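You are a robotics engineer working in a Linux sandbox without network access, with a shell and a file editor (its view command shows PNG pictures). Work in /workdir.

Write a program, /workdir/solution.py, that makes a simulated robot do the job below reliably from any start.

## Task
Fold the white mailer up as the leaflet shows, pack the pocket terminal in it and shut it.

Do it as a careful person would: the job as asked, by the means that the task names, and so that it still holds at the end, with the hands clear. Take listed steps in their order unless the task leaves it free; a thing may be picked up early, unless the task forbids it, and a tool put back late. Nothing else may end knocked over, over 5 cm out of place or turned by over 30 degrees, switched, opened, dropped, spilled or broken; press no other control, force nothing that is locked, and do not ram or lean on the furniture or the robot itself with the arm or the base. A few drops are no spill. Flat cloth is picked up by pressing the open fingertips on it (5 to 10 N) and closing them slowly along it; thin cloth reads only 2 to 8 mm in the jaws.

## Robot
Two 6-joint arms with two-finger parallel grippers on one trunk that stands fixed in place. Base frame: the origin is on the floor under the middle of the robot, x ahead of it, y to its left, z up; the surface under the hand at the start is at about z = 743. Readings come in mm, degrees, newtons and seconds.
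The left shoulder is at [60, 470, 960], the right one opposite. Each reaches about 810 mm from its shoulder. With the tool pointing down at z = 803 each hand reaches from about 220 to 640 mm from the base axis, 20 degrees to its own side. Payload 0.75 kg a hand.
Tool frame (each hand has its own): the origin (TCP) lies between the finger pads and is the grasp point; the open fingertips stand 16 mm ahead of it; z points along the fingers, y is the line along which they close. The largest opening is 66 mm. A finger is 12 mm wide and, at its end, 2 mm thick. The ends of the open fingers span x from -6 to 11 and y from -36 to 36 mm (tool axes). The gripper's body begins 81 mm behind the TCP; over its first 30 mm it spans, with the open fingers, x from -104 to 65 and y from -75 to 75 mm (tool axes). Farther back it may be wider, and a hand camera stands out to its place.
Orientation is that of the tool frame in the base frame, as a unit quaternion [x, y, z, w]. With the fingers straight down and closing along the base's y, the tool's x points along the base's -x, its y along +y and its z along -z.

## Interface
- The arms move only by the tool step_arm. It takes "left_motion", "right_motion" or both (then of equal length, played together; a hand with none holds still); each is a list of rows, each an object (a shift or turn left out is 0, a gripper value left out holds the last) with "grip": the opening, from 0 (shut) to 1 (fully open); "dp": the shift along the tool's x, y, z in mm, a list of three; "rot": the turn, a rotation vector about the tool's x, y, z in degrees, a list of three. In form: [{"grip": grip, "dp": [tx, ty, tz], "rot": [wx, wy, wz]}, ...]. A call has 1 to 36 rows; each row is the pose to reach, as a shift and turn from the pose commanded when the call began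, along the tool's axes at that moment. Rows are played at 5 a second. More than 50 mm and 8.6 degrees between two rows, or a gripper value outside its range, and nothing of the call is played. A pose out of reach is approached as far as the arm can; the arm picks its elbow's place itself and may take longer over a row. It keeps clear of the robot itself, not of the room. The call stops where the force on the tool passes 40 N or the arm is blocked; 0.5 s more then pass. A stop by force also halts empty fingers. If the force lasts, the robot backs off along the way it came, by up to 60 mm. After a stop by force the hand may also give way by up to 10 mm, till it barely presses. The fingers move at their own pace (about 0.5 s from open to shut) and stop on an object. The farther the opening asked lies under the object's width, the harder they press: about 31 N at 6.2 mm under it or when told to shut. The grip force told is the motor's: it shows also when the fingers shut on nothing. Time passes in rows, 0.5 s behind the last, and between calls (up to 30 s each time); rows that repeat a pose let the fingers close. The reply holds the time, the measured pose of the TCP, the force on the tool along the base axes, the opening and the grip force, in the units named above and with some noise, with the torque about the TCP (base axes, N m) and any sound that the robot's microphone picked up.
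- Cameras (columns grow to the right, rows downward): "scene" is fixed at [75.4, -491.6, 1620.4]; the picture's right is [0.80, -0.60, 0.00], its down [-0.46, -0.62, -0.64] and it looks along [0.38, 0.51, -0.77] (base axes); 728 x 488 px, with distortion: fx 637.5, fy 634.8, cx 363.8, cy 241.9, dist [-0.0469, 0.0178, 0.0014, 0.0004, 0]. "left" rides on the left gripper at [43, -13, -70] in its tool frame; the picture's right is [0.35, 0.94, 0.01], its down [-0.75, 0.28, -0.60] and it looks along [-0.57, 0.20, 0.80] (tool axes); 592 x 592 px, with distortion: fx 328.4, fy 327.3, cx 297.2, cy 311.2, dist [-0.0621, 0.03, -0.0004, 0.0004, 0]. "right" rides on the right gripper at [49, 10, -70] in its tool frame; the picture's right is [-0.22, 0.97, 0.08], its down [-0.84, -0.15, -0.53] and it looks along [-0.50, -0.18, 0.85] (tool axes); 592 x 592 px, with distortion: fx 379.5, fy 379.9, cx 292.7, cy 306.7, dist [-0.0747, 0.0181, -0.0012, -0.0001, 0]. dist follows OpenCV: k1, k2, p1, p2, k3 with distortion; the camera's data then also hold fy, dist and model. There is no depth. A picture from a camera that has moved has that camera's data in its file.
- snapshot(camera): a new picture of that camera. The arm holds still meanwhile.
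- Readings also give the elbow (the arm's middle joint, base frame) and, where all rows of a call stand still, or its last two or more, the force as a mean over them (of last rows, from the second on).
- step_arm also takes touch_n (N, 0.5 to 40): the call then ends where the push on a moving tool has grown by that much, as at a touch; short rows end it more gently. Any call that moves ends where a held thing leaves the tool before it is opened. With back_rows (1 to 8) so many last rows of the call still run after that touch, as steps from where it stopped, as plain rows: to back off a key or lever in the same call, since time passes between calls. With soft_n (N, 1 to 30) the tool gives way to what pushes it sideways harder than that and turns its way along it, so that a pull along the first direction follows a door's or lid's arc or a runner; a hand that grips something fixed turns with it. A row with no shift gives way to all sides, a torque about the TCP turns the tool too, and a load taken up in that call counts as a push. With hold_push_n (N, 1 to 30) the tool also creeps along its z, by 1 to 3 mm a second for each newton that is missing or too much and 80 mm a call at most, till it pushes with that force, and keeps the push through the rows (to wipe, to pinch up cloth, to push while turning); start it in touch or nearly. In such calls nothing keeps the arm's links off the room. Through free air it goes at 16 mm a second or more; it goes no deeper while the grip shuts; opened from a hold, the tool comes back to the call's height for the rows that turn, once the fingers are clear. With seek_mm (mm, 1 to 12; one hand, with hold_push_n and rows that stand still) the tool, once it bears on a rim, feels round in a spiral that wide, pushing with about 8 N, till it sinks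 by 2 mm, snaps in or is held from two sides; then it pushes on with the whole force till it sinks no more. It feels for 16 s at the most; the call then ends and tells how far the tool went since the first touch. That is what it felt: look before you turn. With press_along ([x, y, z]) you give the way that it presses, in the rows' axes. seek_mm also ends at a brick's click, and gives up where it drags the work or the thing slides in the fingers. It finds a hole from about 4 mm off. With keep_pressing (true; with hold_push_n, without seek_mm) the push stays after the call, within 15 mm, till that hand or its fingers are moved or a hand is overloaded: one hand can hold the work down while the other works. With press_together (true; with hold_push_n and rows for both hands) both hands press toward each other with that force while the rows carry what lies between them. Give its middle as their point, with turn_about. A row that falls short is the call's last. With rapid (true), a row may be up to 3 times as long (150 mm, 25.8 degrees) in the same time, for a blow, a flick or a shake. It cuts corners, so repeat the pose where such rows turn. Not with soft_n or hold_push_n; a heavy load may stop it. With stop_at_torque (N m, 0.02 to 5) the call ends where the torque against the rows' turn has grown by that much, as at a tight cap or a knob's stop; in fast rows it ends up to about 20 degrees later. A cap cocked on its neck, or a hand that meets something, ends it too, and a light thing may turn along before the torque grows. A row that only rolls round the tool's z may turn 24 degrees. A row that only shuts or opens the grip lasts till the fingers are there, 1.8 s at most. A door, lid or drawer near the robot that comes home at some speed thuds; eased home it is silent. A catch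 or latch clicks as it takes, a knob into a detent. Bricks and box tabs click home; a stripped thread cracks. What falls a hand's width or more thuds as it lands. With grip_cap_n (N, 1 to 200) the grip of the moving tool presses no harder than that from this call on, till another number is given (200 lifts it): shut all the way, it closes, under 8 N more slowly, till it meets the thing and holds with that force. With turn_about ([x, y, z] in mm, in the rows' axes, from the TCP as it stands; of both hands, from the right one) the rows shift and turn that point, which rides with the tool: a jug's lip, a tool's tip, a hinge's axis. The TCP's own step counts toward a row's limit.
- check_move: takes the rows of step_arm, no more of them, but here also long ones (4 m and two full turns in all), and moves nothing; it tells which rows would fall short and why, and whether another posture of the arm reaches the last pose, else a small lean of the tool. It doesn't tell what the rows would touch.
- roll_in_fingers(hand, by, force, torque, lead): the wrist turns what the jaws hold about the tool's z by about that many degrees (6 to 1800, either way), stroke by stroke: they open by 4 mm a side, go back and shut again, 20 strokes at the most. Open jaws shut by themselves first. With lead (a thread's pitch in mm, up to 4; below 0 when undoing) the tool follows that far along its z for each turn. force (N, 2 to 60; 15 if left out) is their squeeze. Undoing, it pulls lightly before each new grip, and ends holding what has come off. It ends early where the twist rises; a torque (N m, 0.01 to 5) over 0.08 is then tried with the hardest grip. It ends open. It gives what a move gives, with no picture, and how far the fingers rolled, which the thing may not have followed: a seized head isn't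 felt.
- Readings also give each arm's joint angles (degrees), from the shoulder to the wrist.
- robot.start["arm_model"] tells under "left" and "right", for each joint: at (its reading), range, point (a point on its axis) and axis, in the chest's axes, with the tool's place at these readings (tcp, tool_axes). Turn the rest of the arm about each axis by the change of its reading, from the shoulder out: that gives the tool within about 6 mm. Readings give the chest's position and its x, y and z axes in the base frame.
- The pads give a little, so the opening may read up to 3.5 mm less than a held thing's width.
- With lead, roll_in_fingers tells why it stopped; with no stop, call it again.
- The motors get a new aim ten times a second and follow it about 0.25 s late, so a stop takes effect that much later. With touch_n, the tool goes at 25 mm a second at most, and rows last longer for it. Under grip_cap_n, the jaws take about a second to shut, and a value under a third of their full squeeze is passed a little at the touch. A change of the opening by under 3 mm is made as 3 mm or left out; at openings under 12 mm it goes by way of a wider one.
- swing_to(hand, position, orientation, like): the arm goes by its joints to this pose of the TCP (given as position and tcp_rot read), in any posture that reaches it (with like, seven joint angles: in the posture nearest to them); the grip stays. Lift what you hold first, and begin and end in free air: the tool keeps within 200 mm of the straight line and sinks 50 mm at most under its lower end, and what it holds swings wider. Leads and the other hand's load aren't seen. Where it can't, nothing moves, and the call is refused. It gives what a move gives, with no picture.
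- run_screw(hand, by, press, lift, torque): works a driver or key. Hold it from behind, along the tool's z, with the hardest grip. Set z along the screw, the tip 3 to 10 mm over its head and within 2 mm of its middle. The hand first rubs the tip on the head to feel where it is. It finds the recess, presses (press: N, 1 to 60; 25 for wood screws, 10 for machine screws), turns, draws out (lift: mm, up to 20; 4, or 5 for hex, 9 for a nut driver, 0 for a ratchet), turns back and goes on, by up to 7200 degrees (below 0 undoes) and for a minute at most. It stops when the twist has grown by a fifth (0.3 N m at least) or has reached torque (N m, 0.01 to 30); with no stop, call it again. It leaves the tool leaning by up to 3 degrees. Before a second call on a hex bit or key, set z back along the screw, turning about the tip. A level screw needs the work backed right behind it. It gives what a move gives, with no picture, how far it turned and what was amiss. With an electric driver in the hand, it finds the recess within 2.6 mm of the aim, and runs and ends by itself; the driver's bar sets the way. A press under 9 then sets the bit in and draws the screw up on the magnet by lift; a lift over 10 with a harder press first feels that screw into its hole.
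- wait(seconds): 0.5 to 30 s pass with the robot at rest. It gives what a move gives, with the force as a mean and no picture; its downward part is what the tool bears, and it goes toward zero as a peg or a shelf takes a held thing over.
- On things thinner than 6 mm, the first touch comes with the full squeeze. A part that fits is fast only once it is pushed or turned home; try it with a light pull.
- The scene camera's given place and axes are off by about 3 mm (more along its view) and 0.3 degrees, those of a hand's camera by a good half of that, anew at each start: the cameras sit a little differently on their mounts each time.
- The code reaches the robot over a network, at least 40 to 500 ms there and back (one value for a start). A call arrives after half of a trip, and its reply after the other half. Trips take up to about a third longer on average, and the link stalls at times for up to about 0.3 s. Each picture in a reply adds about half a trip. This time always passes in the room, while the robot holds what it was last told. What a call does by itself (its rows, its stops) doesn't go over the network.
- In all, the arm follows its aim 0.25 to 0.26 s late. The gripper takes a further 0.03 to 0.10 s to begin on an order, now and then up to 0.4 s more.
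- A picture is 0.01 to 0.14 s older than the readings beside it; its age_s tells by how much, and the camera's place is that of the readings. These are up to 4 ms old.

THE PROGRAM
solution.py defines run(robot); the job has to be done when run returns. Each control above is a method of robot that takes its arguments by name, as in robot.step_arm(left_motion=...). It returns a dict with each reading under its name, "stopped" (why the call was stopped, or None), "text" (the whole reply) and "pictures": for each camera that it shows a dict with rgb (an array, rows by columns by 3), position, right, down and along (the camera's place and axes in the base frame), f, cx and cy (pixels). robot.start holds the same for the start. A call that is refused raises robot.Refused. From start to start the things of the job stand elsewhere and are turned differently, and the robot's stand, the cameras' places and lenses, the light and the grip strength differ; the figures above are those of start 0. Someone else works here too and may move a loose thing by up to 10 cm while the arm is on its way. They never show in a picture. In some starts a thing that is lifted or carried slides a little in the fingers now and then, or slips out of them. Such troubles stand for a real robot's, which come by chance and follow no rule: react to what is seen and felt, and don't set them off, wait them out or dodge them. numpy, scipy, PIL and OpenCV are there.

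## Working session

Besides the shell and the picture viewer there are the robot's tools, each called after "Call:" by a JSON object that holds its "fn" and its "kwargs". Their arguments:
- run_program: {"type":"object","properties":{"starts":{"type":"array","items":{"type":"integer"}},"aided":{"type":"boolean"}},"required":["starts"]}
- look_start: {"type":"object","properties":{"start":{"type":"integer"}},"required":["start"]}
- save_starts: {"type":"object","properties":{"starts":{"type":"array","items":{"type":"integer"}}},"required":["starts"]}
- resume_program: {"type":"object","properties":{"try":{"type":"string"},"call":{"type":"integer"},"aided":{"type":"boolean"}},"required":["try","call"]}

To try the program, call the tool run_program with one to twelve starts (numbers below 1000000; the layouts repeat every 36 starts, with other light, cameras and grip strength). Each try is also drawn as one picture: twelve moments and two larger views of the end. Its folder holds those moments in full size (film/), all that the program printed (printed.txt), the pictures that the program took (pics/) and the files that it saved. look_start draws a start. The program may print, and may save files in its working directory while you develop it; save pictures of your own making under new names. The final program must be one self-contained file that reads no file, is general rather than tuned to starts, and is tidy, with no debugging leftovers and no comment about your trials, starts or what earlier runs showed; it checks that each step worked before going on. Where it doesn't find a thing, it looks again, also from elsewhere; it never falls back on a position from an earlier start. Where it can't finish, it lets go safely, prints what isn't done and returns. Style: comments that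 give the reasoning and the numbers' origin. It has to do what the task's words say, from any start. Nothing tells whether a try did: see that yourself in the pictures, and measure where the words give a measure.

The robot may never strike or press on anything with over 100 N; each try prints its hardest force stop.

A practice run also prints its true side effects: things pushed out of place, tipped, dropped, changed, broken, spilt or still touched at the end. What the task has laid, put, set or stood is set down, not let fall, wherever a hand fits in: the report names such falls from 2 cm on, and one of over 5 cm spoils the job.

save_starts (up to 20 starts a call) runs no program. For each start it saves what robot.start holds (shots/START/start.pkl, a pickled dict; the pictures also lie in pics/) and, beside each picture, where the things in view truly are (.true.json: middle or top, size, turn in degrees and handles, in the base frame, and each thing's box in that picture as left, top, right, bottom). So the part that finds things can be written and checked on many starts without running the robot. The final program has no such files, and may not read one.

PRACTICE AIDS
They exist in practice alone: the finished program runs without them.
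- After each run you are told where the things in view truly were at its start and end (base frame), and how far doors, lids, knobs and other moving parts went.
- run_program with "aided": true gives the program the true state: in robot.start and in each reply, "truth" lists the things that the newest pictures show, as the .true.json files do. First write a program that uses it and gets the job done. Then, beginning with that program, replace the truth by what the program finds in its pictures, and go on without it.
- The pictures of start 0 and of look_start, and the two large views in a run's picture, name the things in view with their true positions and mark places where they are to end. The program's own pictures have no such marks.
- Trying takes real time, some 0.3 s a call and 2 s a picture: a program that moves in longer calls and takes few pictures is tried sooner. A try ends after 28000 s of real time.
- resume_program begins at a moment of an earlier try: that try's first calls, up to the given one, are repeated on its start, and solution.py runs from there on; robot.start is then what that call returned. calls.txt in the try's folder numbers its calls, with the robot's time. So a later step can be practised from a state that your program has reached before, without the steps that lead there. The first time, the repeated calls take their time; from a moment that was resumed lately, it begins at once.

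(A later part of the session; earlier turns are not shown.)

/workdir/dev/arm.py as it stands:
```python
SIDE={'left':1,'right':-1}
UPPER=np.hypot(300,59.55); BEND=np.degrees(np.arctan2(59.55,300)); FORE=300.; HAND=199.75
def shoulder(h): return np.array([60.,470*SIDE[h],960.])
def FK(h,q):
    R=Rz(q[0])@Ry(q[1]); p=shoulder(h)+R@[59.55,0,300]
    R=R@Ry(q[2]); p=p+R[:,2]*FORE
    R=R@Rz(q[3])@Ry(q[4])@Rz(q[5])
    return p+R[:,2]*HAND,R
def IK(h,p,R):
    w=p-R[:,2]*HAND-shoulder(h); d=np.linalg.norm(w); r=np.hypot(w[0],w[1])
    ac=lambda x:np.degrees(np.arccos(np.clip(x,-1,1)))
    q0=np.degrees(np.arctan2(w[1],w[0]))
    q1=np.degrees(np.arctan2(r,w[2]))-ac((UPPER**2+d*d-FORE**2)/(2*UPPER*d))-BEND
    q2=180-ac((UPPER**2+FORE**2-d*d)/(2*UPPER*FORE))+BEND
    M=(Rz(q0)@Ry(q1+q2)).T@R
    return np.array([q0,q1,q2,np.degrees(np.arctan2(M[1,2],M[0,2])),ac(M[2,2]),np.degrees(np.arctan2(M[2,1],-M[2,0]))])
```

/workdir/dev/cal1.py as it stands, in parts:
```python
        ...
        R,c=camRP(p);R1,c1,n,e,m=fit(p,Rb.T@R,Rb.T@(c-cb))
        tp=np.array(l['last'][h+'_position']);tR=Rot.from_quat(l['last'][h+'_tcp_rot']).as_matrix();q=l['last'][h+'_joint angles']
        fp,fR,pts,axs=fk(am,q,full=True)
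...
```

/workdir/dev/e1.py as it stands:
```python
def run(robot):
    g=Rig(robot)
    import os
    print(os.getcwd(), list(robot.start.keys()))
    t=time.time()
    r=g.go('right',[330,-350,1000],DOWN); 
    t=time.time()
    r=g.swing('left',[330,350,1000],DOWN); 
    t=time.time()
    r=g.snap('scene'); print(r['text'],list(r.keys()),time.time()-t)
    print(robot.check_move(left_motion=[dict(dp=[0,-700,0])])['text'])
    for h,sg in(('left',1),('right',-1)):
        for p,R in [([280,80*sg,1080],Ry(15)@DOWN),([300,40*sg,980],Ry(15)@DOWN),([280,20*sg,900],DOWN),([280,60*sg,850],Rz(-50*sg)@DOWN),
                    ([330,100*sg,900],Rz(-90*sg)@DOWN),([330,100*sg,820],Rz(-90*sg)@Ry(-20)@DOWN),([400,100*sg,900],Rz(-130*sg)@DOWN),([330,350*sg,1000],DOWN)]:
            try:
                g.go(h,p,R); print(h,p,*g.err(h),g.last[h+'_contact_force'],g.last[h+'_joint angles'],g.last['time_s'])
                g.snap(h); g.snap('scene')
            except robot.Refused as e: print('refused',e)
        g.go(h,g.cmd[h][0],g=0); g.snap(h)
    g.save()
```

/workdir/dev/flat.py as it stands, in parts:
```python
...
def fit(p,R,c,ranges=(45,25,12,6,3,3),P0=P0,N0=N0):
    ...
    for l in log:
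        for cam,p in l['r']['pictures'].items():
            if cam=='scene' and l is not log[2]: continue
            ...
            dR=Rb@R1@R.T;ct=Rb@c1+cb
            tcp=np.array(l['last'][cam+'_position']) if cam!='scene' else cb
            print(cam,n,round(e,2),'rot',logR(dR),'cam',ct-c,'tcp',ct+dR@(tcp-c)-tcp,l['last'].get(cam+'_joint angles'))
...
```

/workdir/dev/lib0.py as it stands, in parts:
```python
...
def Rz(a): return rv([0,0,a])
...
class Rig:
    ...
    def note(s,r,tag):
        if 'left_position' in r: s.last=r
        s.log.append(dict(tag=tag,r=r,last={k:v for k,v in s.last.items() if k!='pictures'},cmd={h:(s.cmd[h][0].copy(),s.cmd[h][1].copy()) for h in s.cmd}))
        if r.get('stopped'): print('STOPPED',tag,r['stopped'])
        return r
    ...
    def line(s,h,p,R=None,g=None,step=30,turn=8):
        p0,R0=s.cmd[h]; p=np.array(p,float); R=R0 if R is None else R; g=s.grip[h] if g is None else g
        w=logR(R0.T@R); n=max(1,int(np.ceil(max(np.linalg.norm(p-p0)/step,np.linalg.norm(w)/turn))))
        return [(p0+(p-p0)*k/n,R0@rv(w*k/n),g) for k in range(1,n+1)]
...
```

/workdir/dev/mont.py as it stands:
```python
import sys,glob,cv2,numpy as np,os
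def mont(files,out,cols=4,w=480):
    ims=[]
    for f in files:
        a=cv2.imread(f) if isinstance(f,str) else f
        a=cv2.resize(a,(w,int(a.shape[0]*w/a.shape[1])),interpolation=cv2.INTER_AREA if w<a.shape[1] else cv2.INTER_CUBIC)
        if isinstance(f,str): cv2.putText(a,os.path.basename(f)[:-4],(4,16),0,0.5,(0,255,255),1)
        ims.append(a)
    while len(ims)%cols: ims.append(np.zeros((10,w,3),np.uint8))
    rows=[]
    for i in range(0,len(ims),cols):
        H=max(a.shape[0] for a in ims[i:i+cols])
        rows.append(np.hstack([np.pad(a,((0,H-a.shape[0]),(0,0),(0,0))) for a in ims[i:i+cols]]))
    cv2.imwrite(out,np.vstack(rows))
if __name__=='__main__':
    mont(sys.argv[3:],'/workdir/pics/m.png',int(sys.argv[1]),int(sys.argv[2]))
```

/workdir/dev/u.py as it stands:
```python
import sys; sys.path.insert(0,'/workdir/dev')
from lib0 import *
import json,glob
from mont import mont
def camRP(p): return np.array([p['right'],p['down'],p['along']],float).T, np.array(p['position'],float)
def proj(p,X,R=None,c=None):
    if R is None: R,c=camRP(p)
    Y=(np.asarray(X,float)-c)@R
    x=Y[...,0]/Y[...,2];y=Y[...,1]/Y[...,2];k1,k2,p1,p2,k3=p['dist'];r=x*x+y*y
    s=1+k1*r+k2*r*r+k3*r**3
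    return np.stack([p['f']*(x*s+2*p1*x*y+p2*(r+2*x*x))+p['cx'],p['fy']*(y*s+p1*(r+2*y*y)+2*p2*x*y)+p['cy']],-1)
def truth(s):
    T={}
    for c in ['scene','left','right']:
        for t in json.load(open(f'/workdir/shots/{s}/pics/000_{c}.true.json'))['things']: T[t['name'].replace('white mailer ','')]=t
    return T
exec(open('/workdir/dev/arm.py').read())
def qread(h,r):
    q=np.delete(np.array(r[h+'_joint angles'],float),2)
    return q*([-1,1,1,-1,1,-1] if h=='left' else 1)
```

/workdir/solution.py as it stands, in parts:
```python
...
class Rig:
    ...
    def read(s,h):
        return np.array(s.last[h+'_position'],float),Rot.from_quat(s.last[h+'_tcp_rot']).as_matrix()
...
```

View /workdir/pics/m.png

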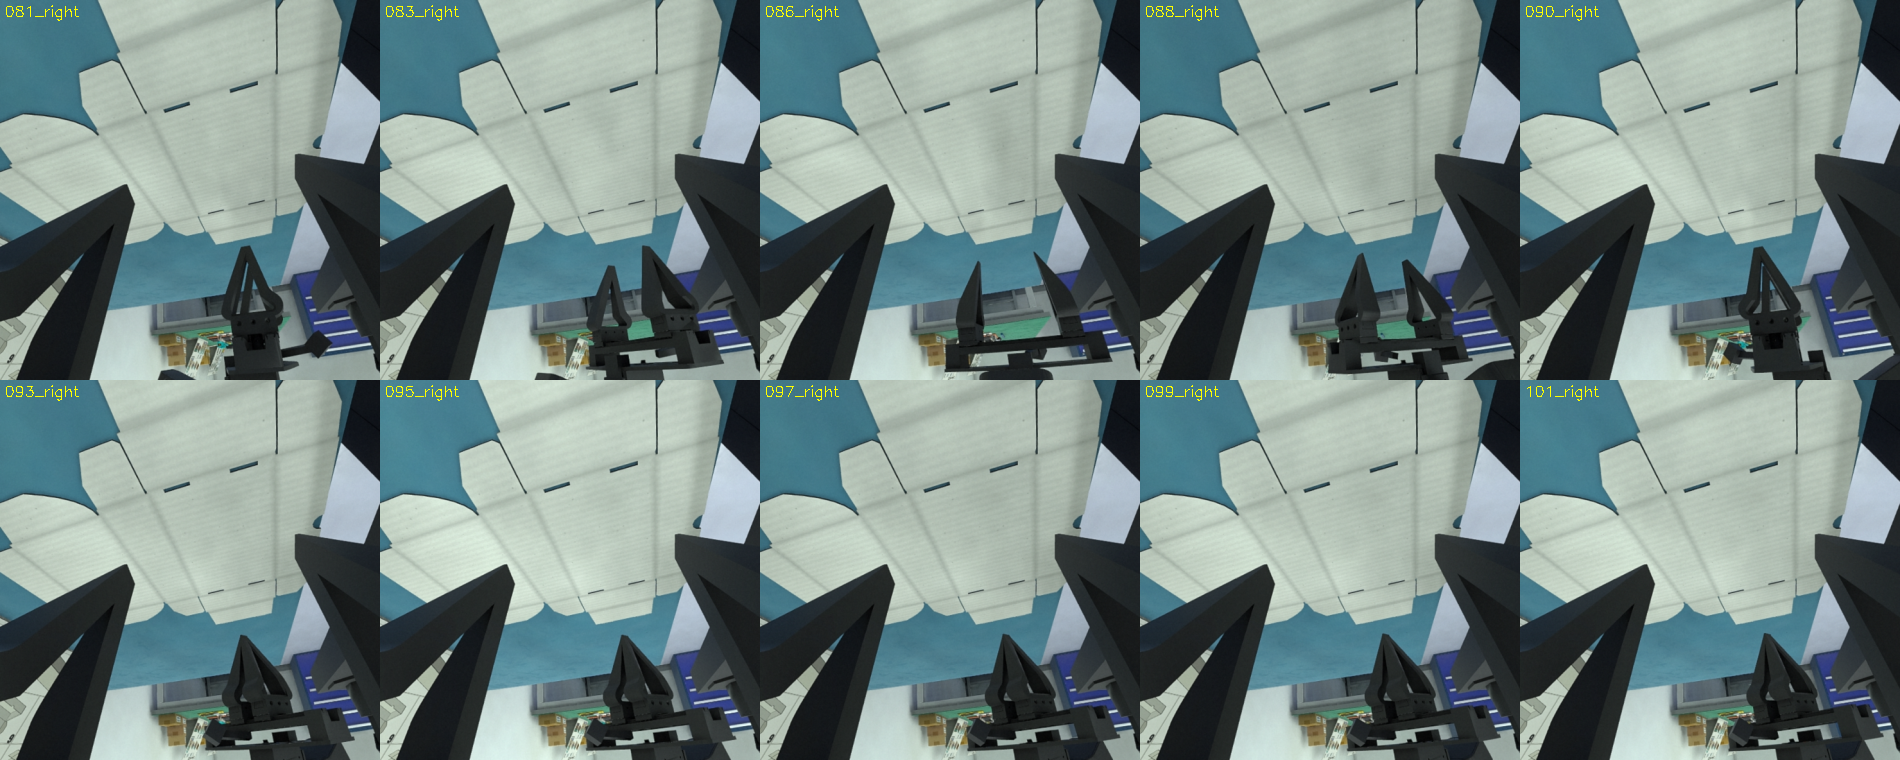

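```bash
cd /workdir && rm -f pics/m.png; python3 - <<'EOF'
import sys; sys.path.insert(0,'/workdir/dev')
from flat import *
log=[l for l in pickle.load(open('/workdir/runs/006_start0/log.pkl','rb')) if l['tag']=='finger']
Rb=Rz(-91.7);cb=np.array([321.3,-30.7,744.7]);ims=[]
dq=np.array([.78,-.42,.25,-2.9,-.47,1.2])
for i,ax,off in((0,0,-40),(2,1,0),(4,0,40),(5,1,0)):
    l=log[i];p=l['r']['pictures']['right'];R,c=camRP(p);R1,c1,n,e,_=fit(p,Rb.T@R,Rb.T@(c-cb));R1=Rb@R1;c1=Rb@c1+cb
    tp,tR=FK('left',qread('left',l['last'])+dq);print(tR.T@(c1-tp))
    a,z=np.meshgrid(np.arange(-110,110,1/3),np.arange(-140,30,1/3));X=np.zeros(a.shape+(3,));X[...,ax]=a;X[...,1-ax]=off;X[...,2]=z
    im=cv2.remap(p['rgb'][...,::-1],proj(p,X@tR.T+tp,R1,c1).astype(np.float32),None,cv2.INTER_CUBIC);im=(255*(im/255)**.6).astype(np.uint8)
    for x in range(-100,110,20): cv2.line(im,((x+110)*3,0),((x+110)*3,2000),(0,0,255),1); cv2.putText(im,str(x),((x+110)*3,12),0,.4,(0,255,255))
    for y in range(-120,30,20): cv2.line(im,(0,(y+140)*3),(2000,(y+140)*3),(0,0,255),1); cv2.putText(im,str(y),(0,(y+140)*3),0,.4,(0,255,255))
    ims.append(im)
mont(ims,'/workdir/pics/m.png',2,660)
EOF
```

```text
[  17.4 -290.   -84.8]
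[-288.2  -22.7  -86.8]
[-22.3 288.1 -86.4]
[218.2 186.4 -86.7]
```

View /workdir/pics/m.png

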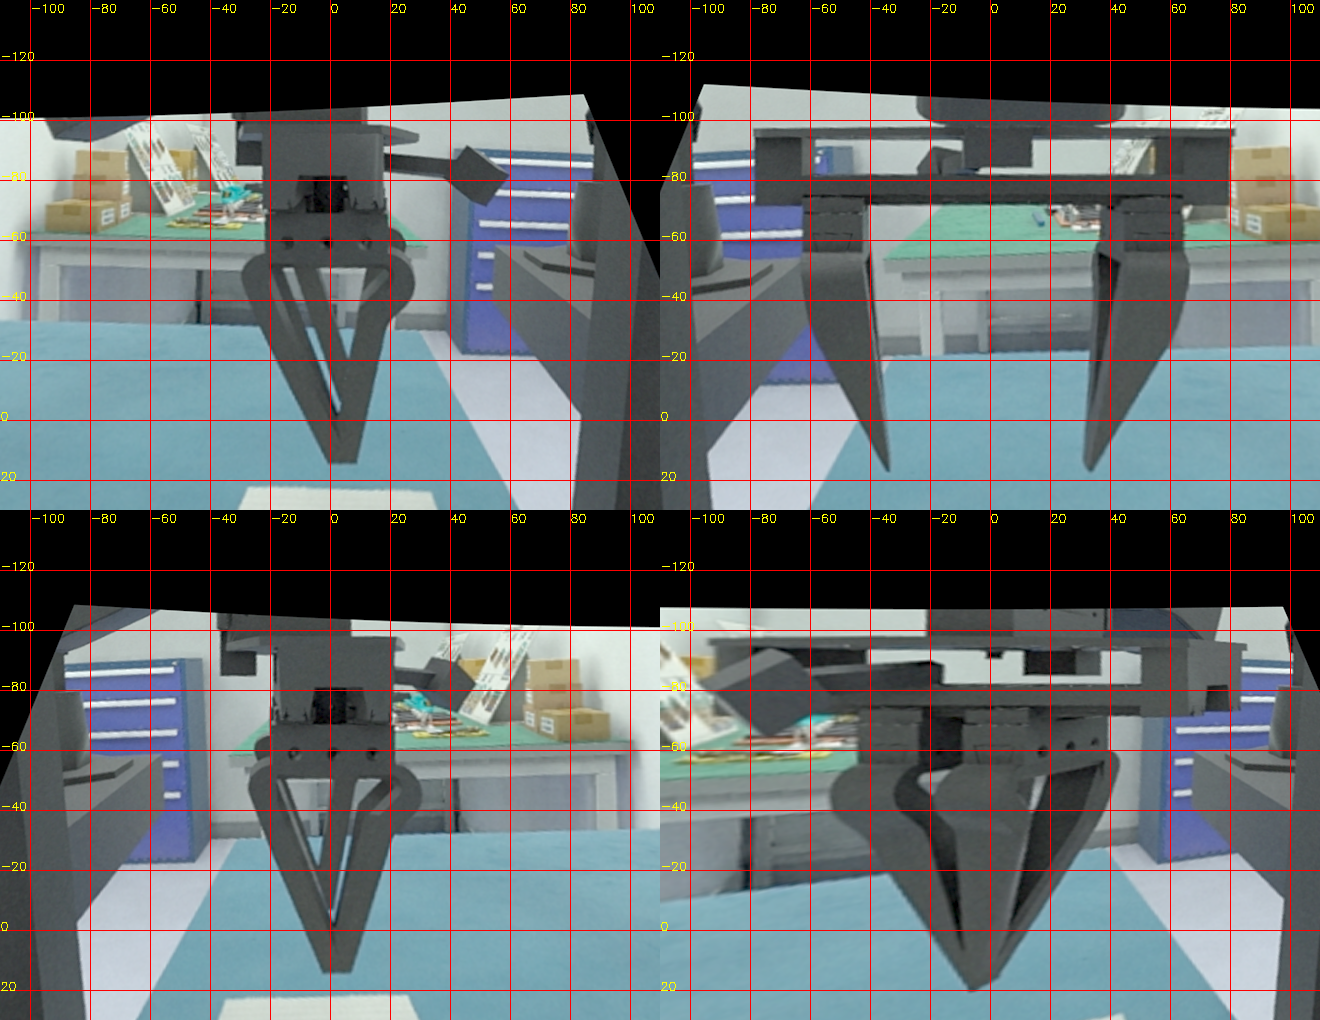

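```bash
cd /workdir
cat > dev/core.py <<'EOF'
import numpy as np, cv2, pickle, time
from scipy.spatial.transform import Rotation as Rot
from scipy.optimize import least_squares
from scipy.ndimage import map_coordinates
np.set_printoptions(precision=1, suppress=True, linewidth=200)
def rv(v): return cv2.Rodrigues(np.radians(np.array(v,float)))[0]
def Rx(a): return rv([a,0,0])
def Ry(a): return rv([0,a,0])
def Rz(a): return rv([0,0,a])
def logR(R): return np.degrees(Rot.from_matrix(R).as_rotvec())
def V(*a): return np.array(a,float)
def cos(a): return np.cos(np.radians(a))
def sin(a): return np.sin(np.radians(a))
SIDE={'left':1,'right':-1}
UPPER=np.hypot(300,59.55); BEND=np.degrees(np.arctan2(59.55,300)); FORE=300.; HAND=199.75
TIP=V(3,0,16)
FRIC=V(.3,.68,.5,.2,.2,.35)
def shoulder(h): return np.array([60.,470*SIDE[h],960.])
def chain(h,q):
    R0=Rz(q[0]);R1=R0@Ry(q[1]);R2=R1@Ry(q[2]);R3=R2@Rz(q[3]);R4=R3@Ry(q[4]);R=R4@Rz(q[5])
    s=shoulder(h);e=s+R1@[59.55,0,300];w=e+R2[:,2]*FORE
    return w+R[:,2]*HAND,R,np.array([s,s,e,w,w,w]),np.array([R0[:,2],R1[:,1],R2[:,1],R3[:,2],R4[:,1],R[:,2]])
def FK(h,q): return chain(h,q)[:2]
def IK(h,p,R,near=None):
    w=p-R[:,2]*HAND-shoulder(h); d=np.linalg.norm(w); r=np.hypot(w[0],w[1])
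    ac=lambda x:np.degrees(np.arccos(np.clip(x,-1,1)))
    q0=np.degrees(np.arctan2(w[1],w[0]))
    q1=np.degrees(np.arctan2(r,w[2]))-ac((UPPER**2+d*d-FORE**2)/(2*UPPER*d))-BEND
    q2=180-ac((UPPER**2+FORE**2-d*d)/(2*UPPER*FORE))+BEND
    M=(Rz(q0)@Ry(q1+q2)).T@R
    return np.array([q0,q1,q2,np.degrees(np.arctan2(M[1,2],M[0,2])),ac(M[2,2]),np.degrees(np.arctan2(M[2,1],-M[2,0]))])
def lever(h,q,at=TIP):
    p,R,pts,axs=chain(h,q); return np.cross(axs,p+R@at-pts)/1000
def weight(h,q):
    p,R,pts,axs=chain(h,q); t=np.zeros(6)
    for n,m,c in((2,.8,pts[1]*.3+pts[2]*.7),(3,.75,pts[2]*.4+pts[3]*.6),(6,.8,p-R[:,2]*130)):
        t[:n]+=np.cross(axs,c-pts)[:n,2]*-9.81*m/1000
    return t
def grip_R(cam,lean=0,toward=0,mirror=False):
    R=rv(V(-sin(toward),cos(toward),0)*lean)@Rz(cam)@np.diag([1.,-1,-1])
    return np.diag([-1.,1,1])@R@np.diag([1.,-1,1]) if mirror else R
class Arm:
    def __init__(s,h,r):
        s.h=h; s.off=np.zeros(6); s.flex=np.zeros(6); s.sag=V(0,.14,.14,.1,.1,0); s.soft=V(1,1,1,2,2,2); s.update(r); s.cmd=FK(h,s.q); s.grip=min(1,r[h+'_width']/66); s.dir=np.zeros(6)
    def update(s,r):
        s.q=IK(s.h,V(*r[s.h+'_position']),Rot.from_quat(r[s.h+'_tcp_rot']).as_matrix()); s.force=V(*r[s.h+'_contact_force']); s.torque=V(*r[s.h+'_ft_torque']); s.width=r[s.h+'_width']
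    def tip(s):
        p,R=FK(s.h,s.q+s.off+s.flex*weight(s.h,s.q)); return p+R@TIP,R
    def joints(s,p,R):
        q=IK(s.h,p-R@TIP,R); return q-s.off-s.flex*weight(s.h,q)
class Rig:
    def __init__(s,robot):
        s.r=robot; s.last=robot.start; s.log=[]; s.arm={h:Arm(h,robot.start) for h in SIDE}; s.Rb=np.eye(3); s.cb=np.zeros(3); s.aim={}
    def note(s,r,tag):
        if 'left_position' in r:
            s.last=r
            for a in s.arm.values(): a.update(r)
        s.log.append(dict(tag=tag,r=r,time=s.last['time_s'],arm=pickle.loads(pickle.dumps({h:a.__dict__ for h,a in s.arm.items()})),Rb=s.Rb,cb=s.cb,aim=dict(s.aim)))
        if r.get('stopped'): print('STOPPED',tag,r['stopped'])
        extra=[l for l in r['text'].split('\n') if not l.startswith(('time_s','left_','right_','chest','taken','left joints','right joints'))]
        if extra: print('  !!',tag,extra)
        return r
    def tip(s,h):
        p,R=s.arm[h].tip(); return s.Rb.T@(p-s.cb),s.Rb.T@R
    def swing(s,h,p,R,tag='swing'):
        a=s.arm[h]; a.cmd=FK(h,a.joints(s.Rb@V(*p)+s.cb,s.Rb@R)); s.aim[h]=(V(*p),R,a.grip,np.zeros(3))
        return s.note(s.r.swing_to(hand=h,position=a.cmd[0].tolist(),orientation=Rot.from_matrix(a.cmd[1]).as_quat().tolist()),tag)
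    def snap(s,c,tag='snap'): return s.note(s.r.snapshot(camera=c),tag)
    def play(s,paths,tag='play',**kw):
        rows={}
        for h,P in paths.items():
            a=s.arm[h]; prev=a.q; rows[h]=[a.cmd+(a.grip,)]
            for p,R,g,F in P:
                q=a.joints(s.Rb@p+s.cb,s.Rb@R); a.dir=np.clip(a.dir+(q-prev)/.12,-1,1); prev=q
                rows[h].append(FK(h,q-a.sag*weight(h,q)+FRIC*a.dir+a.soft*(lever(h,q)@(s.Rb@F)))+(g,))
            s.aim[h]=P[-1]
        n=max(len(v) for v in rows.values()); out={h:[] for h in rows}
        for v in rows.values(): v+=[v[-1]]*(n-len(v))
        for k in range(1,n):
            m=max(1,max(int(np.ceil(max(np.linalg.norm(v[k][0]-v[k-1][0])/49,np.linalg.norm(logR(v[k-1][1].T@v[k][1]))/8.4))) for v in rows.values()))
            for h,v in rows.items():
                (p0,R0,g0),(p1,R1,g1)=v[k-1],v[k]; w=logR(R0.T@R1)
                out[h]+=[(p0+(p1-p0)*j/m,R0@rv(w*j/m),g1) for j in range(1,m+1)]
        n=len(out[h])
        for i in range(0,n,36):
            args={}
            for h,P in out.items():
                a=s.arm[h]; p0,R0=a.cmd; P=P[i:i+36]
                args[h+'_motion']=[dict(dp=(R0.T@(p-p0)).tolist(),rot=logR(R0.T@R).tolist(),grip=float(g)) for p,R,g in P]
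                a.cmd=P[-1][:2]; a.grip=P[-1][2]
            r=s.note(s.r.step_arm(**args,**kw),tag)
            if r['stopped']: break
        return r
    def path(s,h,*ways,step=25):
        out=[]; p0,R0,g0,F0=s.aim[h]
        for w in ways:
            p=V(*w.get('p',p0));R=w.get('R',R0);g=w.get('g',g0);F=V(*w.get('F',(0,0,0)));t=logR(R0.T@R)
            n=max(w.get('n',1),int(np.ceil(max(np.linalg.norm(p-p0)/w.get('step',step),np.linalg.norm(t)/7.5))))
            out+=[(p0+(p-p0)*k/n,R0@rv(t*k/n),g,F0+(F-F0)*k/n) for k in range(1,n+1)]; p0,R0,g0,F0=p,R,g,F
        return out
    def go(s,h,p=None,tag='go',show=True,**w):
        if p is not None: w['p']=p
        r=s.play({h:s.path(h,w)},tag)
        if show: s.show(h,tag)
        return r
    def show(s,h,tag=''):
        print(len(s.log),tag,h[0],'aim',s.aim[h][0],'at',s.tip(h)[0],'F',s.Rb.T@s.arm[h].force,'w',s.arm[h].width)
    def truth(s,*cams):
        T={}
        for c in cams or('scene',):
            for t in s.snap(c).get('truth',[]): T[t['name'].replace('white mailer ','')]=t
        ab=lambda n:''.join(w[0] for w in n.split()).upper()
        m=T.get('white mailer')
        print(len(s.log),'  T',m and(s.Rb.T@(m['centre']-s.cb),m['yaw'],m['tilt']),' '.join(f"{ab(n)}={t['now']:.0f}" for n,t in sorted(T.items()) if abs(t.get('now',0))>.5))
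        return T
    def save(s): pickle.dump(s.log,open('log.pkl','wb'))
def run(robot):
    g=Rig(robot)
    if 'STATE' in globals():
        l=pickle.loads(STATE); g.Rb,g.cb,g.aim=l['Rb'],l['cb'],l['aim']
        for h in SIDE: g.arm[h].__dict__.update(l['arm'][h])
    try: main(g)
    finally: g.save()
EOF
cat > dev/cal2.py <<'EOF'
from flat import *
import core
log=pickle.load(open('/workdir/runs/004_start0/log.pkl','rb'))
Rb=Rz(-91.7);cb=np.array([321.3,-30.7,744.7]);D=[]
for k,h in enumerate(SIDE):
    for l in log:
        p=l['r']['pictures'].get(h)
        if p is None: continue
        R,c=camRP(p);R1,c1,n,e,m=fit(p,Rb.T@R,Rb.T@(c-cb))
        q=IK(h,np.array(l['last'][h+'_position']),Rot.from_quat(l['last'][h+'_tcp_rot']).as_matrix());tp,tR=FK(h,q)
        D.append((k,h,p,q,tR.T@R,tR.T@(c-tp),m,core.weight(h,q),R1,c1))
def pose(z,d):
    k,h,p,q,R,c,m,w=d[:8];y=z[k*12:k*12+12]
    tp,tR=core.FK(h,q+y[:6]+z[24:30]*w);B=Rb@Rz(z[33])
    return B.T@tR@rv(y[6:9])@R,B.T@(tp+tR@(c+y[9:12])-cb-z[30:33])
for fl in(1e-3,.3):
  sig=np.array(([1,1,1,3,3,3]+[.2]*3+[1.5]*3)*2+[fl,fl,fl,fl*3,fl*3,fl]+[.5,.5,.5,.2])
  def f(z):
    o=[z/sig*3]
    for d in D:
        R,c=pose(z,d);PP,tgt,nn=d[6];o.append(((proj(d[2],PP,R,c)-tgt)*nn).sum(1))
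    return np.concatenate(o)
  r=least_squares(f,np.zeros(34),loss='soft_l1',x_scale=sig);print(np.round(r.x,2).tolist(),np.median(abs(r.fun)))
for d in D:
    R,c=pose(r.x,d);e=d[4].T@(core.TIP-d[5]);print(logR(d[8]@R.T),d[9]+d[8]@e-c-R@e)
EOF
cd dev; python3 cal2.py; python3 - <<'EOF'
from u import *
import core
for f in('004','006'):
  log=pickle.load(open(f'/workdir/runs/{f}_start0/log.pkl','rb'))
  for l in log[:30 if f=='004' else 5]:
    if l['tag'] in('go','ramp'):
        h='left';qc=IK(h,*l['cmd'][h]);print(qread(h,l['r'])-qc,core.weight(h,qc),qc, core.lever(h,qc,np.zeros(3))@l['r'][h+'_contact_force']+core.chain(h,qc)[3]@l['r'][h+'_ft_torque'])
EOF
```

```text
[0.76, -0.05, 0.05, -2.87, -0.46, 1.46, -0.06, -0.1, -0.0, 2.45, 1.31, -1.11, -0.78, 0.39, 0.0, 0.69, 0.82, 4.28, 0.03, -0.07, 0.01, 1.0, -0.84, 1.02, 0.0, 0.0, -0.0, -0.0, -0.0, 0.0, 0.11, -2.2, -2.6, -0.32] 0.3283364594849018
[0.75, -0.68, 0.49, -2.84, -0.46, 1.47, -0.05, -0.03, -0.0, 2.04, 1.42, -1.76, -0.77, -0.23, 0.48, 0.68, 0.79, 4.24, 0.02, -0.04, 0.02, 0.84, -0.98, 0.15, 0.0, 0.04, -0.08, -0.15, -0.27, -0.0, 0.12, -2.2, -0.1, -0.32] 0.3265177605556277
[-0.2 -0.3 -0. ] [-1.7  1.1 -0.1]
[-0.1 -0.2 -0. ] [-0.9  0.7  0.2]
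[-0.3 -0.2  0.1] [0.1 0.3 1. ]
[-0.2  0.   0. ] [ 0.3 -0.1  0.8]
[-0.2  0.  -0. ] [0.1 0.5 0.7]
[-0.2 -0.  -0.1] [ 0.2  0.5 -0.1]
[-0.1 -0.1 -0. ] [-0.4  0.4  0.3]
[-0.6  0.5 -0.1] [0.3 2.8 5.1]
[-0.8 -0.6 -0.1] [-2.5  4.9 -2. ]
[ 0.3 -0.   0.1] [ 0.1 -2.  -0.9]
[ 0.3 -0.   0.1] [ 0.2 -1.5 -0.5]
[ 0.3 -0.   0. ] [ 0.2 -0.9 -0.9]
[0.2 0.  0.1] [ 0.4  0.1 -0.9]
[0.1 0.1 0.1] [ 0.5 -0.5 -0.3]
[ 0.1 -0.1  0.1] [0.4 0.3 0.1]
[0.1 0.  0.1] [ 0.  -0.2 -0.1]
[-0.6  0.3  0.1] [1.3 2.9 0.3]
[-0.7  0.3  0.2] [1.3 3.6 0.6]
[ 0.1  0.1 -0.2 -0.1  0.   0.1] [ 0.   8.4  3.6  0.  -0.   0. ] [-56.1  38.4  39.3  -0.  103.7 -55.8] [ 0.1 -0.4 -0.4  0.  -0.2  0. ]
[ 0.2  0.1  1.9  0.2 -0.7  0.7] [ 0.   7.3  3.5  0.1 -0.1  0. ] [-55.1  25.5  51.4 -13.2 111.3 -59.1] [-0.1  0.5  1.1  0.1  0.7  0. ]
[ 0.4  0.4  0.3 -0.2  0.1 -0. ] [ 0.   8.1  3.6  0.1 -0.1 -0. ] [-55.8  34.7  55.3 -12.5  98.4 -56.8] [ 0.2 -0.6 -0.2 -0.   0.1 -0. ]
[ 0.1  1.8  0.  -0.4  0.2  0.4] [ 0.   7.9  3.5 -0.  -0.   0. ] [-63.9  32.6  73.   -0.   74.4 -63.9] [ 0.   0.2 -0.7 -0.  -0.6  0. ]
[-0.5  1.9 -0.   0.2  0.1 -0.6] [ 0.   7.4  3.2 -0.  -0.   0. ] [-61.8  29.8  88.3  -0.   61.9 -11.8] [-0.5 -0.3 -1.2 -0.2 -0.7 -0. ]
[-0.2  1.7  1.   0.1 -0.1 -0.6] [ 0.   7.1  3.4 -0.  -0.   0. ] [-53.9  24.5  86.8  -0.   68.8  36.1] [ 0.2  0.6  0.3  0.  -0.1 -0.1]
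[-0.3  0.4 -0.2  1.   0.5 -0.7] [0.  6.6 2.9 0.1 0.1 0. ] [-48.2  24.9 106.7 -23.2  35.5  59.3] [ 0.  -0.5 -0.5 -0.  -0.1 -0. ]
[-0.1  0.2  1.6 -0.1 -0.5 -0.7] [ 0.   8.   3.5 -0.  -0.   0. ] [-47.4  33.   72.4  -0.   74.6  82.6] [-0.   0.6  1.3 -0.1  0.7  0. ]
[-0.5  1.2 -0.2 -0.   0.2  0.4] [ 0.   3.6  3.6 -0.  -0.   0. ] [-24.  -10.7 113.4   0.   77.3 -24. ] [ 0.1 -0.3 -1.   0.1 -0.5  0. ]
[-0.3  1.1 -0.1 -0.1  0.3  0.3] [ 0.   3.6  3.6 -0.  -0.   0. ] [-24.  -10.7 113.4   0.   77.3 -24. ] [-0.2  0.1 -0.4 -0.  -0.4  0.1]
[-0.3  1.1 -0.1 -0.1  0.3  0.3] [ 0.   3.6  3.6 -0.  -0.   0. ] [-24.  -10.7 113.4   0.   77.3 -24. ] [-0.1  0.2 -0.2 -0.  -0.3  0. ]
[-0.3  1.5  0.   0.   0.   0. ] [0.  6.1 3.3 0.  0.  0. ] [-48.   15.1 101.6  -0.   63.4  -8. ] [-0.6  0.1 -0.8 -0.2 -0.6 -0. ]
[-0.3  1.1  0.4 -0.2 -0.4 -0.1] [ 0.   6.1  3.3 -0.  -0.   0. ] [-47.6  15.5 101.2   0.4  63.8  -7.6] [-0.  -0.3 -1.  -0.  -0.5 -0. ]
[-0.2  0.7  0.8 -0.4 -0.4 -0.2] [ 0.   6.2  3.3 -0.  -0.   0. ] [-47.2  15.9 100.8   0.8  64.2  -7.2] [-0.1  0.  -0.2 -0.1 -0.2 -0. ]
```

```bash
cd /workdir && cat > dev/e3.py <<'EOF'
def setup(g):
    g.arm['left'].off=V(0.75,-0.68,0.49,-2.84,-0.46,1.47);g.arm['right'].off=V(-0.77,-0.23,0.48,0.68,0.79,4.24)
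    for a in g.arm.values(): a.flex=V(0,.04,-.08,-.15,-.27,0)
    g.Rb=Rz(-92.02);g.cb=V(321.4,-32.9,743)
L,R_='left','right'
def main(g):
    setup(g)
    g.swing(L,(-230,0,120),grip_R(-90)); g.show(L)
    g.swing(R_,(40,0,120),grip_R(-90)); g.show(R_)
    g.go(R_,(40,0,20),g=0)
    g.go(R_,(40,0,6),step=4)
    g.go(R_,(40,0,0),step=2)
    for f in(1,2,3,4,6,8): g.go(R_,F=(0,0,-f),n=2); print('     ',g.arm[R_].q-IK(R_,*g.arm[R_].cmd),lever(R_,g.arm[R_].q,V(0,0,0))@g.arm[R_].force+chain(R_,g.arm[R_].q)[3]@g.arm[R_].torque)
    g.snap(R_)
    g.go(L,(-215,0,15),g=0)
    g.go(L,(-215,0,0),step=4,F=(0,0,-1.5))
    z=g.tip(L)[0][2]
    g.go(L,(-203,0,z),step=3,F=(0,0,-1))
    g.go(L,F=(3,0,-.5),n=3); g.truth('scene',L)
    for dz in(2,4,7,10,15,20,30):
        g.go(L,(-203,0,z+dz),F=(3,0,0.5),n=2); g.truth('scene',L)
EOF
cat dev/core.py dev/e3.py > solution.py
```

```text
(no output)
```

Call:
{"fn": "run_program", "kwargs": {"starts": [0], "aided": true}}

```text
start 0: the program ran to its end; ended at 32 s after 39 calls; force stops 1, the hardest at 44 N; side effects: pack box is still touched; picture: runs/007_start0/film.png
truly, at the start (base frame, mm): white mailer middle [321.0, -31.0, 744.0], turned -92.0 degrees; pocket terminal middle [590.0, -297.0, 756.0], turned 93.0 degrees; white mailer inside top [325.0, -31.0, 745.0], turned -92.0 degrees; white mailer right inner wall middle [316.0, -209.0, 744.0], turned to 0.0 degrees (shut 90.0, open 0.0); white mailer right wall top middle [317.0, -181.0, 744.0], turned to 0.0 degrees (shut 90.0, open 0.0); white mailer left outer wall middle [325.0, 91.0, 744.0], turned to 0.0 degrees (shut 90.0, open 0.0); white mailer left back ear middle [405.0, 85.0, 744.0], turned to 0.0 degrees (shut 90.0, open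 0.0); white mailer right outer wall middle [318.0, -153.0, 744.0], turned to 0.0 degrees (shut 90.0, open 0.0); white mailer left wall top middle [326.0, 120.0, 744.0], turned to 0.0 degrees (shut 90.0, open 0.0); white mailer back wall middle [404.0, -33.0, 744.0], turned to -0.0 degrees (shut 90.0, open 0.0); white mailer right back ear middle [399.0, -151.0, 744.0], turned to 0.0 degrees (shut 90.0, open 0.0); white mailer left inner wall middle [327.0, 147.0, 744.0], turned to 0.0 degrees (shut 90.0, open 0.0); white mailer left front ear middle [244.0, 89.0, 744.0], turned to -0.0 degrees (shut 90.0, open 0.0); white mailer front wall middle [240.0, -28.0, 744.0], turned to 0.0 degrees (shut 90.0, open 0.0); white mailer left lid wing middle [490.0, 71.0, 744.0], turned to 0.0 degrees (shut 90.0, open 0.0); white mailer right front ear middle [238.0, -146.0, 744.0], turned to -0.0 degrees (shut 90.0, open 0.0)
truly, at the end (base frame, mm): white mailer middle [322.0, -48.0, 744.0], turned -90.0 degrees; pocket terminal middle [590.0, -297.0, 756.0], turned 93.0 degrees; white mailer inside top [326.0, -48.0, 745.0], turned -90.0 degrees; white mailer left inner wall middle [323.0, 130.0, 744.0], turned to -0.0 degrees (shut 90.0, open 0.0); white mailer left wall top middle [323.0, 102.0, 744.0], turned to -0.0 degrees (shut 90.0, open 0.0); white mailer back wall middle [404.0, -48.0, 744.0], turned to -0.0 degrees (shut 90.0, open 0.0); white mailer front wall middle [240.0, -48.0, 744.0], turned to 0.0 degrees (shut 90.0, open 0.0); white mailer left outer wall middle [322.0, 74.0, 744.0], turned to 0.1 degrees (shut 90.0, open 0.0); white mailer right outer wall middle [322.0, -170.0, 744.0], turned to 0.0 degrees (shut 90.0, open 0.0); white mailer left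 back ear middle [403.0, 69.0, 744.0], turned to 0.3 degrees (shut 90.0, open 0.0); white mailer right back ear middle [402.0, -166.0, 744.0], turned to 0.0 degrees (shut 90.0, open 0.0); white mailer right wall top middle [322.0, -199.0, 744.0], turned to -0.0 degrees (shut 90.0, open 0.0); white mailer left front ear middle [242.0, 70.0, 744.0], turned to 0.1 degrees (shut 90.0, open 0.0); white mailer right inner wall middle [322.0, -226.0, 744.0], turned to -0.0 degrees (shut 90.0, open 0.0); white mailer lid middle [485.0, -49.0, 744.0], turned to 0.0 degrees (shut 90.0, open 0.0); white mailer right lid wing middle [487.0, -155.0, 744.0], turned to 0.0 degrees (shut 90.0, open 0.0)
truly, parts that move: white mailer right inner wall turns from 90 (shut) to 0 (open) degrees: 0 at the start, 0 to 0 on the way, -0 at the end; white mailer right wall top turns from 90 (shut) to 0 (open) degrees: 0 at the start, 0 to 0 on the way, -0 at the end; white mailer left outer wall turns from 90 (shut) to 0 (open) degrees: 0 at the start, 0 to 0.1 on the way, 0.1 at the end; white mailer left back ear turns from 90 (shut) to 0 (open) degrees: 0 at the start, 0 to 0.3 on the way, 0.3 at the end; white mailer right outer wall turns from 90 (shut) to 0 (open) degrees: 0 at the start, 0 to 0 on the way, 0 at the end; white mailer left wall top turns from 90 (shut) to 0 (open) degrees: 0 at the start, 0 to 0 on the way, -0 at the end; white mailer back wall turns from 90 (shut) to 0 (open) degrees: -0 at the start, -0 to -0 on the way, -0 at the end; white mailer right back ear turns from 90 (shut) to 0 (open) degrees: 0 at the start, 0 to 0 on the way, 0 at the end
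.] at [39.3  0.3  1.5] F [-1.1  0.6 31.4] w 0.0
      [ 0.1 -2.6 -1.5  0.1  0.1 -0. ] [  0.1 -15.2  -7.9   0.1  -0.2  -0. ]
STOPPED go stopped in row 2 (right hand): the force on the tool passed its limit at 44 N (the readings are from after the stop); the commanded pose is now the measured one
  !! go ['stops so far: 1, the hardest at 44 N', 'stopped in row 2 (right hand): the force on the tool passed its limit at 44 N (the readings are from after the stop); the commanded pose is now the measured one']
11 go r aim [40.  0.  0.] at [37.8  0.5  2.1] F [-0.5  0.8 -0.2] w 0.0
      [ 0.  -3.6 -1.9  0.4 -0.2 -0.3] [-0.2 -0.1 -0.3 -0.  -0.2  0. ]
  !! go ['stops so far: 1, the hardest at 44 N']
13 go l aim [-215.    0.   15.] at [-214.1   -2.7   10.9] F [-1.4 -1.2  1.1] w 0.0
  !! go ['stops so far: 1, the hardest at 44 N']
14 go l aim [-215.    0.    0.] at [-215.6   -2.9    0.8] F [-3.9 -3.9 22.5] w 0.0
  !! go ['stops so far: 1, the hardest at 44 N']
15 go l aim [-203.     0.     0.8] at [-215.3   -2.8    0.7] F [-15.5 -10.6  26.2] w 0.0
  !! go ['stops so far: 1, the hardest at 44 N']
16 go l aim [-203.     0.     0.8] at [-189.2    0.2    2. ] F [-0.4 -1.5  0.6] w 0.0
18   T (array([15.1,  1.1,  1. ]), -90.0, 0) 
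  !! go ['stops so far: 1, the hardest at 44 N']
19 go l aim [-203.     0.     2.8] at [-187.3    0.9    7. ] F [ 2.2  0.7 -1.8] w 0.0
21   T (array([15.1,  1.1,  1. ]), -90.0, 0) 
  !! go ['stops so far: 1, the hardest at 44 N']
22 go l aim [-203.     0.     4.8] at [-189.     0.9    8.3] F [ 1.   1.1 -2.2] w 0.0
24   T (array([15.1,  1.1,  1. ]), -90.0, 0) 
  !! go ['stops so far: 1, the hardest at 44 N']
25 go l aim [-203.     0.     7.8] at [-188.7    0.4   11.6] F [ 0.6  0.6 -2.1] w 0.0
27   T (array([15.1,  1.1,  1. ]), -90.0, 0) 
  !! go ['stops so far: 1, the hardest at 44 N']
28 go l aim [-203.     0.    10.8] at [-188.8    0.7   15.1] F [ 0.9 -0.1 -2.1] w 0.0
30   T (array([15.1,  1.1,  1. ]), -90.0, 0) 
  !! go ['stops so far: 1, the hardest at 44 N']
31 go l aim [-203.     0.    15.8] at [-189.4   -0.2   18.8] F [ 1.8  0.7 -1.7] w 0.0
33   T (array([15.1,  1.1,  1. ]), -90.0, 0) 
  !! go ['stops so far: 1, the hardest at 44 N']
34 go l aim [-203.     0.    20.8] at [-189.5   -0.4   23.2] F [ 0.2  0.6 -1.7] w 0.0
36   T (array([15.1,  1.1,  1. ]), -90.0, 0) 
  !! go ['stops so far: 1, the hardest at 44 N']
37 go l aim [-203.     0.    30.8] at [-189.4   -0.4   33.8] F [ 1.2  0.5 -1.3] w 0.0
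39   T (array([15.1,  1.1,  1. ]), -90.0, 0)
```

```bash
cd /workdir && head -18 runs/007_start0/printed.txt; rm -f pics/m.png; python3 dev/mont.py 2 700 runs/007_start0/film/11*.png runs/007_start0/pics/*38_scene.png
```

```text
1  l aim [-230.    0.  120.] at [-230.1   -4.4  110.4] F [ 1.5  1.  -1.2] w 66.1
2  r aim [ 40.   0. 120.] at [ 45.7  -3.9 112.1] F [ 3.1 -1.1  0.2] w 66.1
3 go r aim [40.  0. 20.] at [40.5 -2.  19.2] F [0.2 0.3 0.4] w 0.0
4 go r aim [40.  0.  6.] at [39.7  0.6  6. ] F [ 1.5 -1.2  1.1] w 0.0
5 go r aim [40.  0.  0.] at [39.7  0.6  1.7] F [ 3.7 -3.   5. ] w 0.0
6 go r aim [40.  0.  0.] at [39.6  0.6  1.6] F [ 1.9 -1.3 14.4] w 0.0
      [-0.1 -0.2 -0.1  0.3  0.5 -0.3] [ 0.1 -6.4 -2.5  0.1  0.5 -0. ]
7 go r aim [40.  0.  0.] at [39.5  0.5  1.7] F [ 1.1 -1.  18.1] w 0.0
      [-0.2 -0.7 -0.6  0.   0.3 -0.1] [ 0.2 -8.3 -3.7  0.1  0.3 -0.1]
8 go r aim [40.  0.  0.] at [39.4  0.4  1.6] F [ 2.   0.3 19.3] w 0.0
      [-0.1 -1.1 -1.  -0.3  0.4  0.5] [-0.7 -8.9 -4.  -0.1  0.3  0.1]
9 go r aim [40.  0.  0.] at [39.4  0.4  1.6] F [ 1.4  0.5 24.6] w 0.0
      [ 0.1 -1.7 -1.1 -0.4  0.2  0.4] [ -0.5 -11.5  -5.4  -0.1   0.2  -0. ]
10 go r aim [40.  0.  0.] at [39.3  0.3  1.5] F [-1.1  0.6 31.4] w 0.0
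      [ 0.1 -2.6 -1.5  0.1  0.1 -0. ] [  0.1 -15.2  -7.9   0.1  -0.2  -0. ]
STOPPED go stopped in row 2 (right hand): the force on the tool passed its limit at 44 N (the readings are from after the stop); the commanded pose is now the measured one
  !! go ['stops so far: 1, the hardest at 44 N', 'stopped in row 2 (right hand): the force on the tool passed its limit at 44 N (the readings are from after the stop); the commanded pose is now the measured one']
11 go r aim [40.  0.  0.] at [37.8  0.5  2.1] F [-0.5  0.8 -0.2] w 0.0
```

View /workdir/runs/007_start0/film.png

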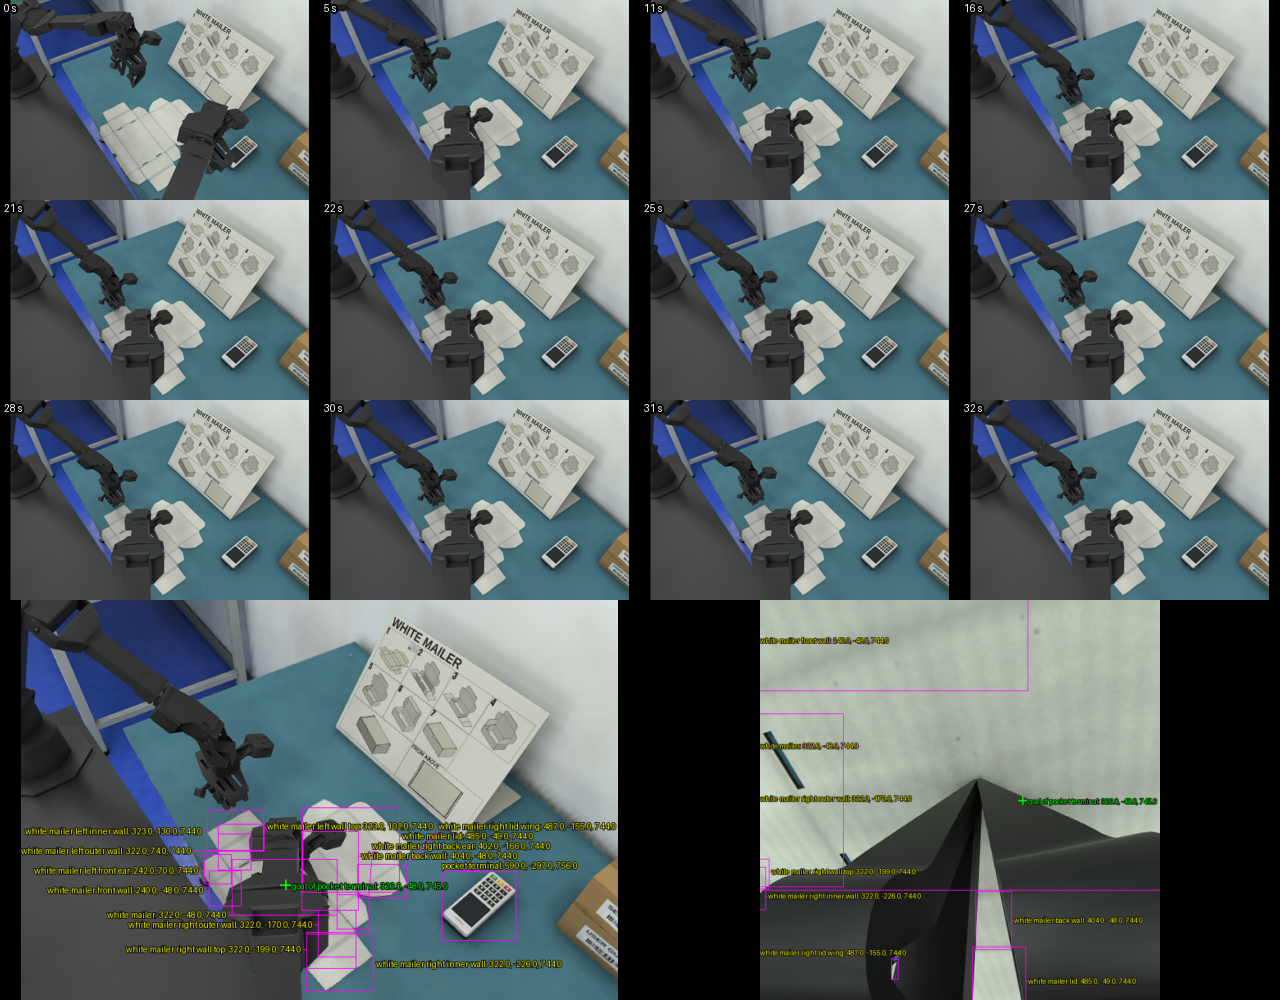

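```bash
cd /workdir/dev && python3 - <<'EOF'
from core import *
log=pickle.load(open('/workdir/runs/007_start0/log.pkl','rb'))
for i,l in enumerate(log):
    if l['tag']=='go' and i>11:
        h='left';a=l['arm'][h];print(i+1,a['q']-IK(h,*a['cmd'])-a['sag']*weight(h,a['q']),lever(h,a['q'],V(0,0,0))@a['force']+chain(h,a['q'])[3]@a['torque'])
EOF
python3 - <<'EOF'
s=open('/workdir/dev/core.py').read()
s=s.replace("s.soft=V(1,1,1,2,2,2)","s.soft=V(.3,.25,.25,.8,.5,1)").replace("'taken',","'taken','stops so far','stopped in',")
s=s.replace("            if r['stopped']: break","""            if r['stopped']:
                for h in paths: s.arm[h].cmd=FK(h,s.arm[h].q)
                break""")
open('/workdir/dev/core.py','w').write(s)
EOF
cat > e3.py <<'EOF'
def setup(g):
    g.arm['left'].off=V(0.75,-0.68,0.49,-2.84,-0.46,1.47);g.arm['right'].off=V(-0.77,-0.23,0.48,0.68,0.79,4.24)
    for a in g.arm.values(): a.flex=V(0,.04,-.08,-.15,-.27,0)
    g.Rb=Rz(-92.02);g.cb=V(321.4,-32.9,743)
L,R_='left','right'
def main(g):
    setup(g)
    g.swing(L,(-230,0,120),grip_R(-90))
    g.swing(R_,(40,0,120),grip_R(-90))
    g.go(R_,(40,0,20),g=0)
    g.go(R_,(40,0,2),step=4)
    g.go(R_,F=(0,0,-15),n=3)
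    g.go(L,(-212,0,15),g=0)
    g.go(L,(-209,0,0),step=3)
    z=g.tip(L)[0][2]
    g.go(L,(-203,0,z),step=2)
    g.go(L,F=(4,0,0),n=3); g.truth(L)
    for dz in(1,2,4,7,10,15,20,30):
        g.go(L,(-203,0,z+dz),F=(4,0,0),n=2); g.truth('scene',L)
EOF
cat core.py e3.py > ../solution.py
```

```text
13 [ 0.1  0.1  0.1 -0.4  0.4  0.4] [-0.  -0.1  0.6  0.   0.4  0. ]
14 [-0.5 -1.4 -0.8 -0.2  1.   0.1] [ 0.  -7.6 -1.7  0.   1.4 -0. ]
15 [ 1.1 -1.1  0.5  0.1  2.3  0.1] [ 1.4 -6.5  3.1  0.6  4.1  0. ]
16 [ 0.   0.1  0.   0.2  0.7 -0.3] [-0.4  0.1  0.5 -0.1  0.3  0. ]
19 [-0.6  1.3 -0.6 -0.4 -0.  -0.1] [-0.4  0.3 -0.5 -0.2 -0.4 -0. ]
22 [-0.6  1.5 -0.7  0.2  0.4 -0.3] [ 0.1  0.6 -0.2  0.  -0.3  0. ]
25 [-0.6  1.4 -0.7 -0.1  0.4 -0.5] [ 0.1  0.7  0.1 -0.  -0.2 -0. ]
28 [-0.6  1.3 -0.6 -0.1  0.2 -0.5] [-0.3  0.7  0.2 -0.1 -0.1 -0. ]
31 [-0.6  1.5 -0.6 -0.1  0.4 -0.5] [-0.3  0.3 -0.4 -0.1 -0.4 -0. ]
34 [-0.6  1.5 -0.5 -0.2  0.3 -0.5] [ 0.1  0.6  0.1  0.  -0.1 -0. ]
37 [-0.6  1.4 -0.1 -0.2  0.1 -0.4] [-0.1  0.4 -0.2 -0.1 -0.2 -0.1]
```

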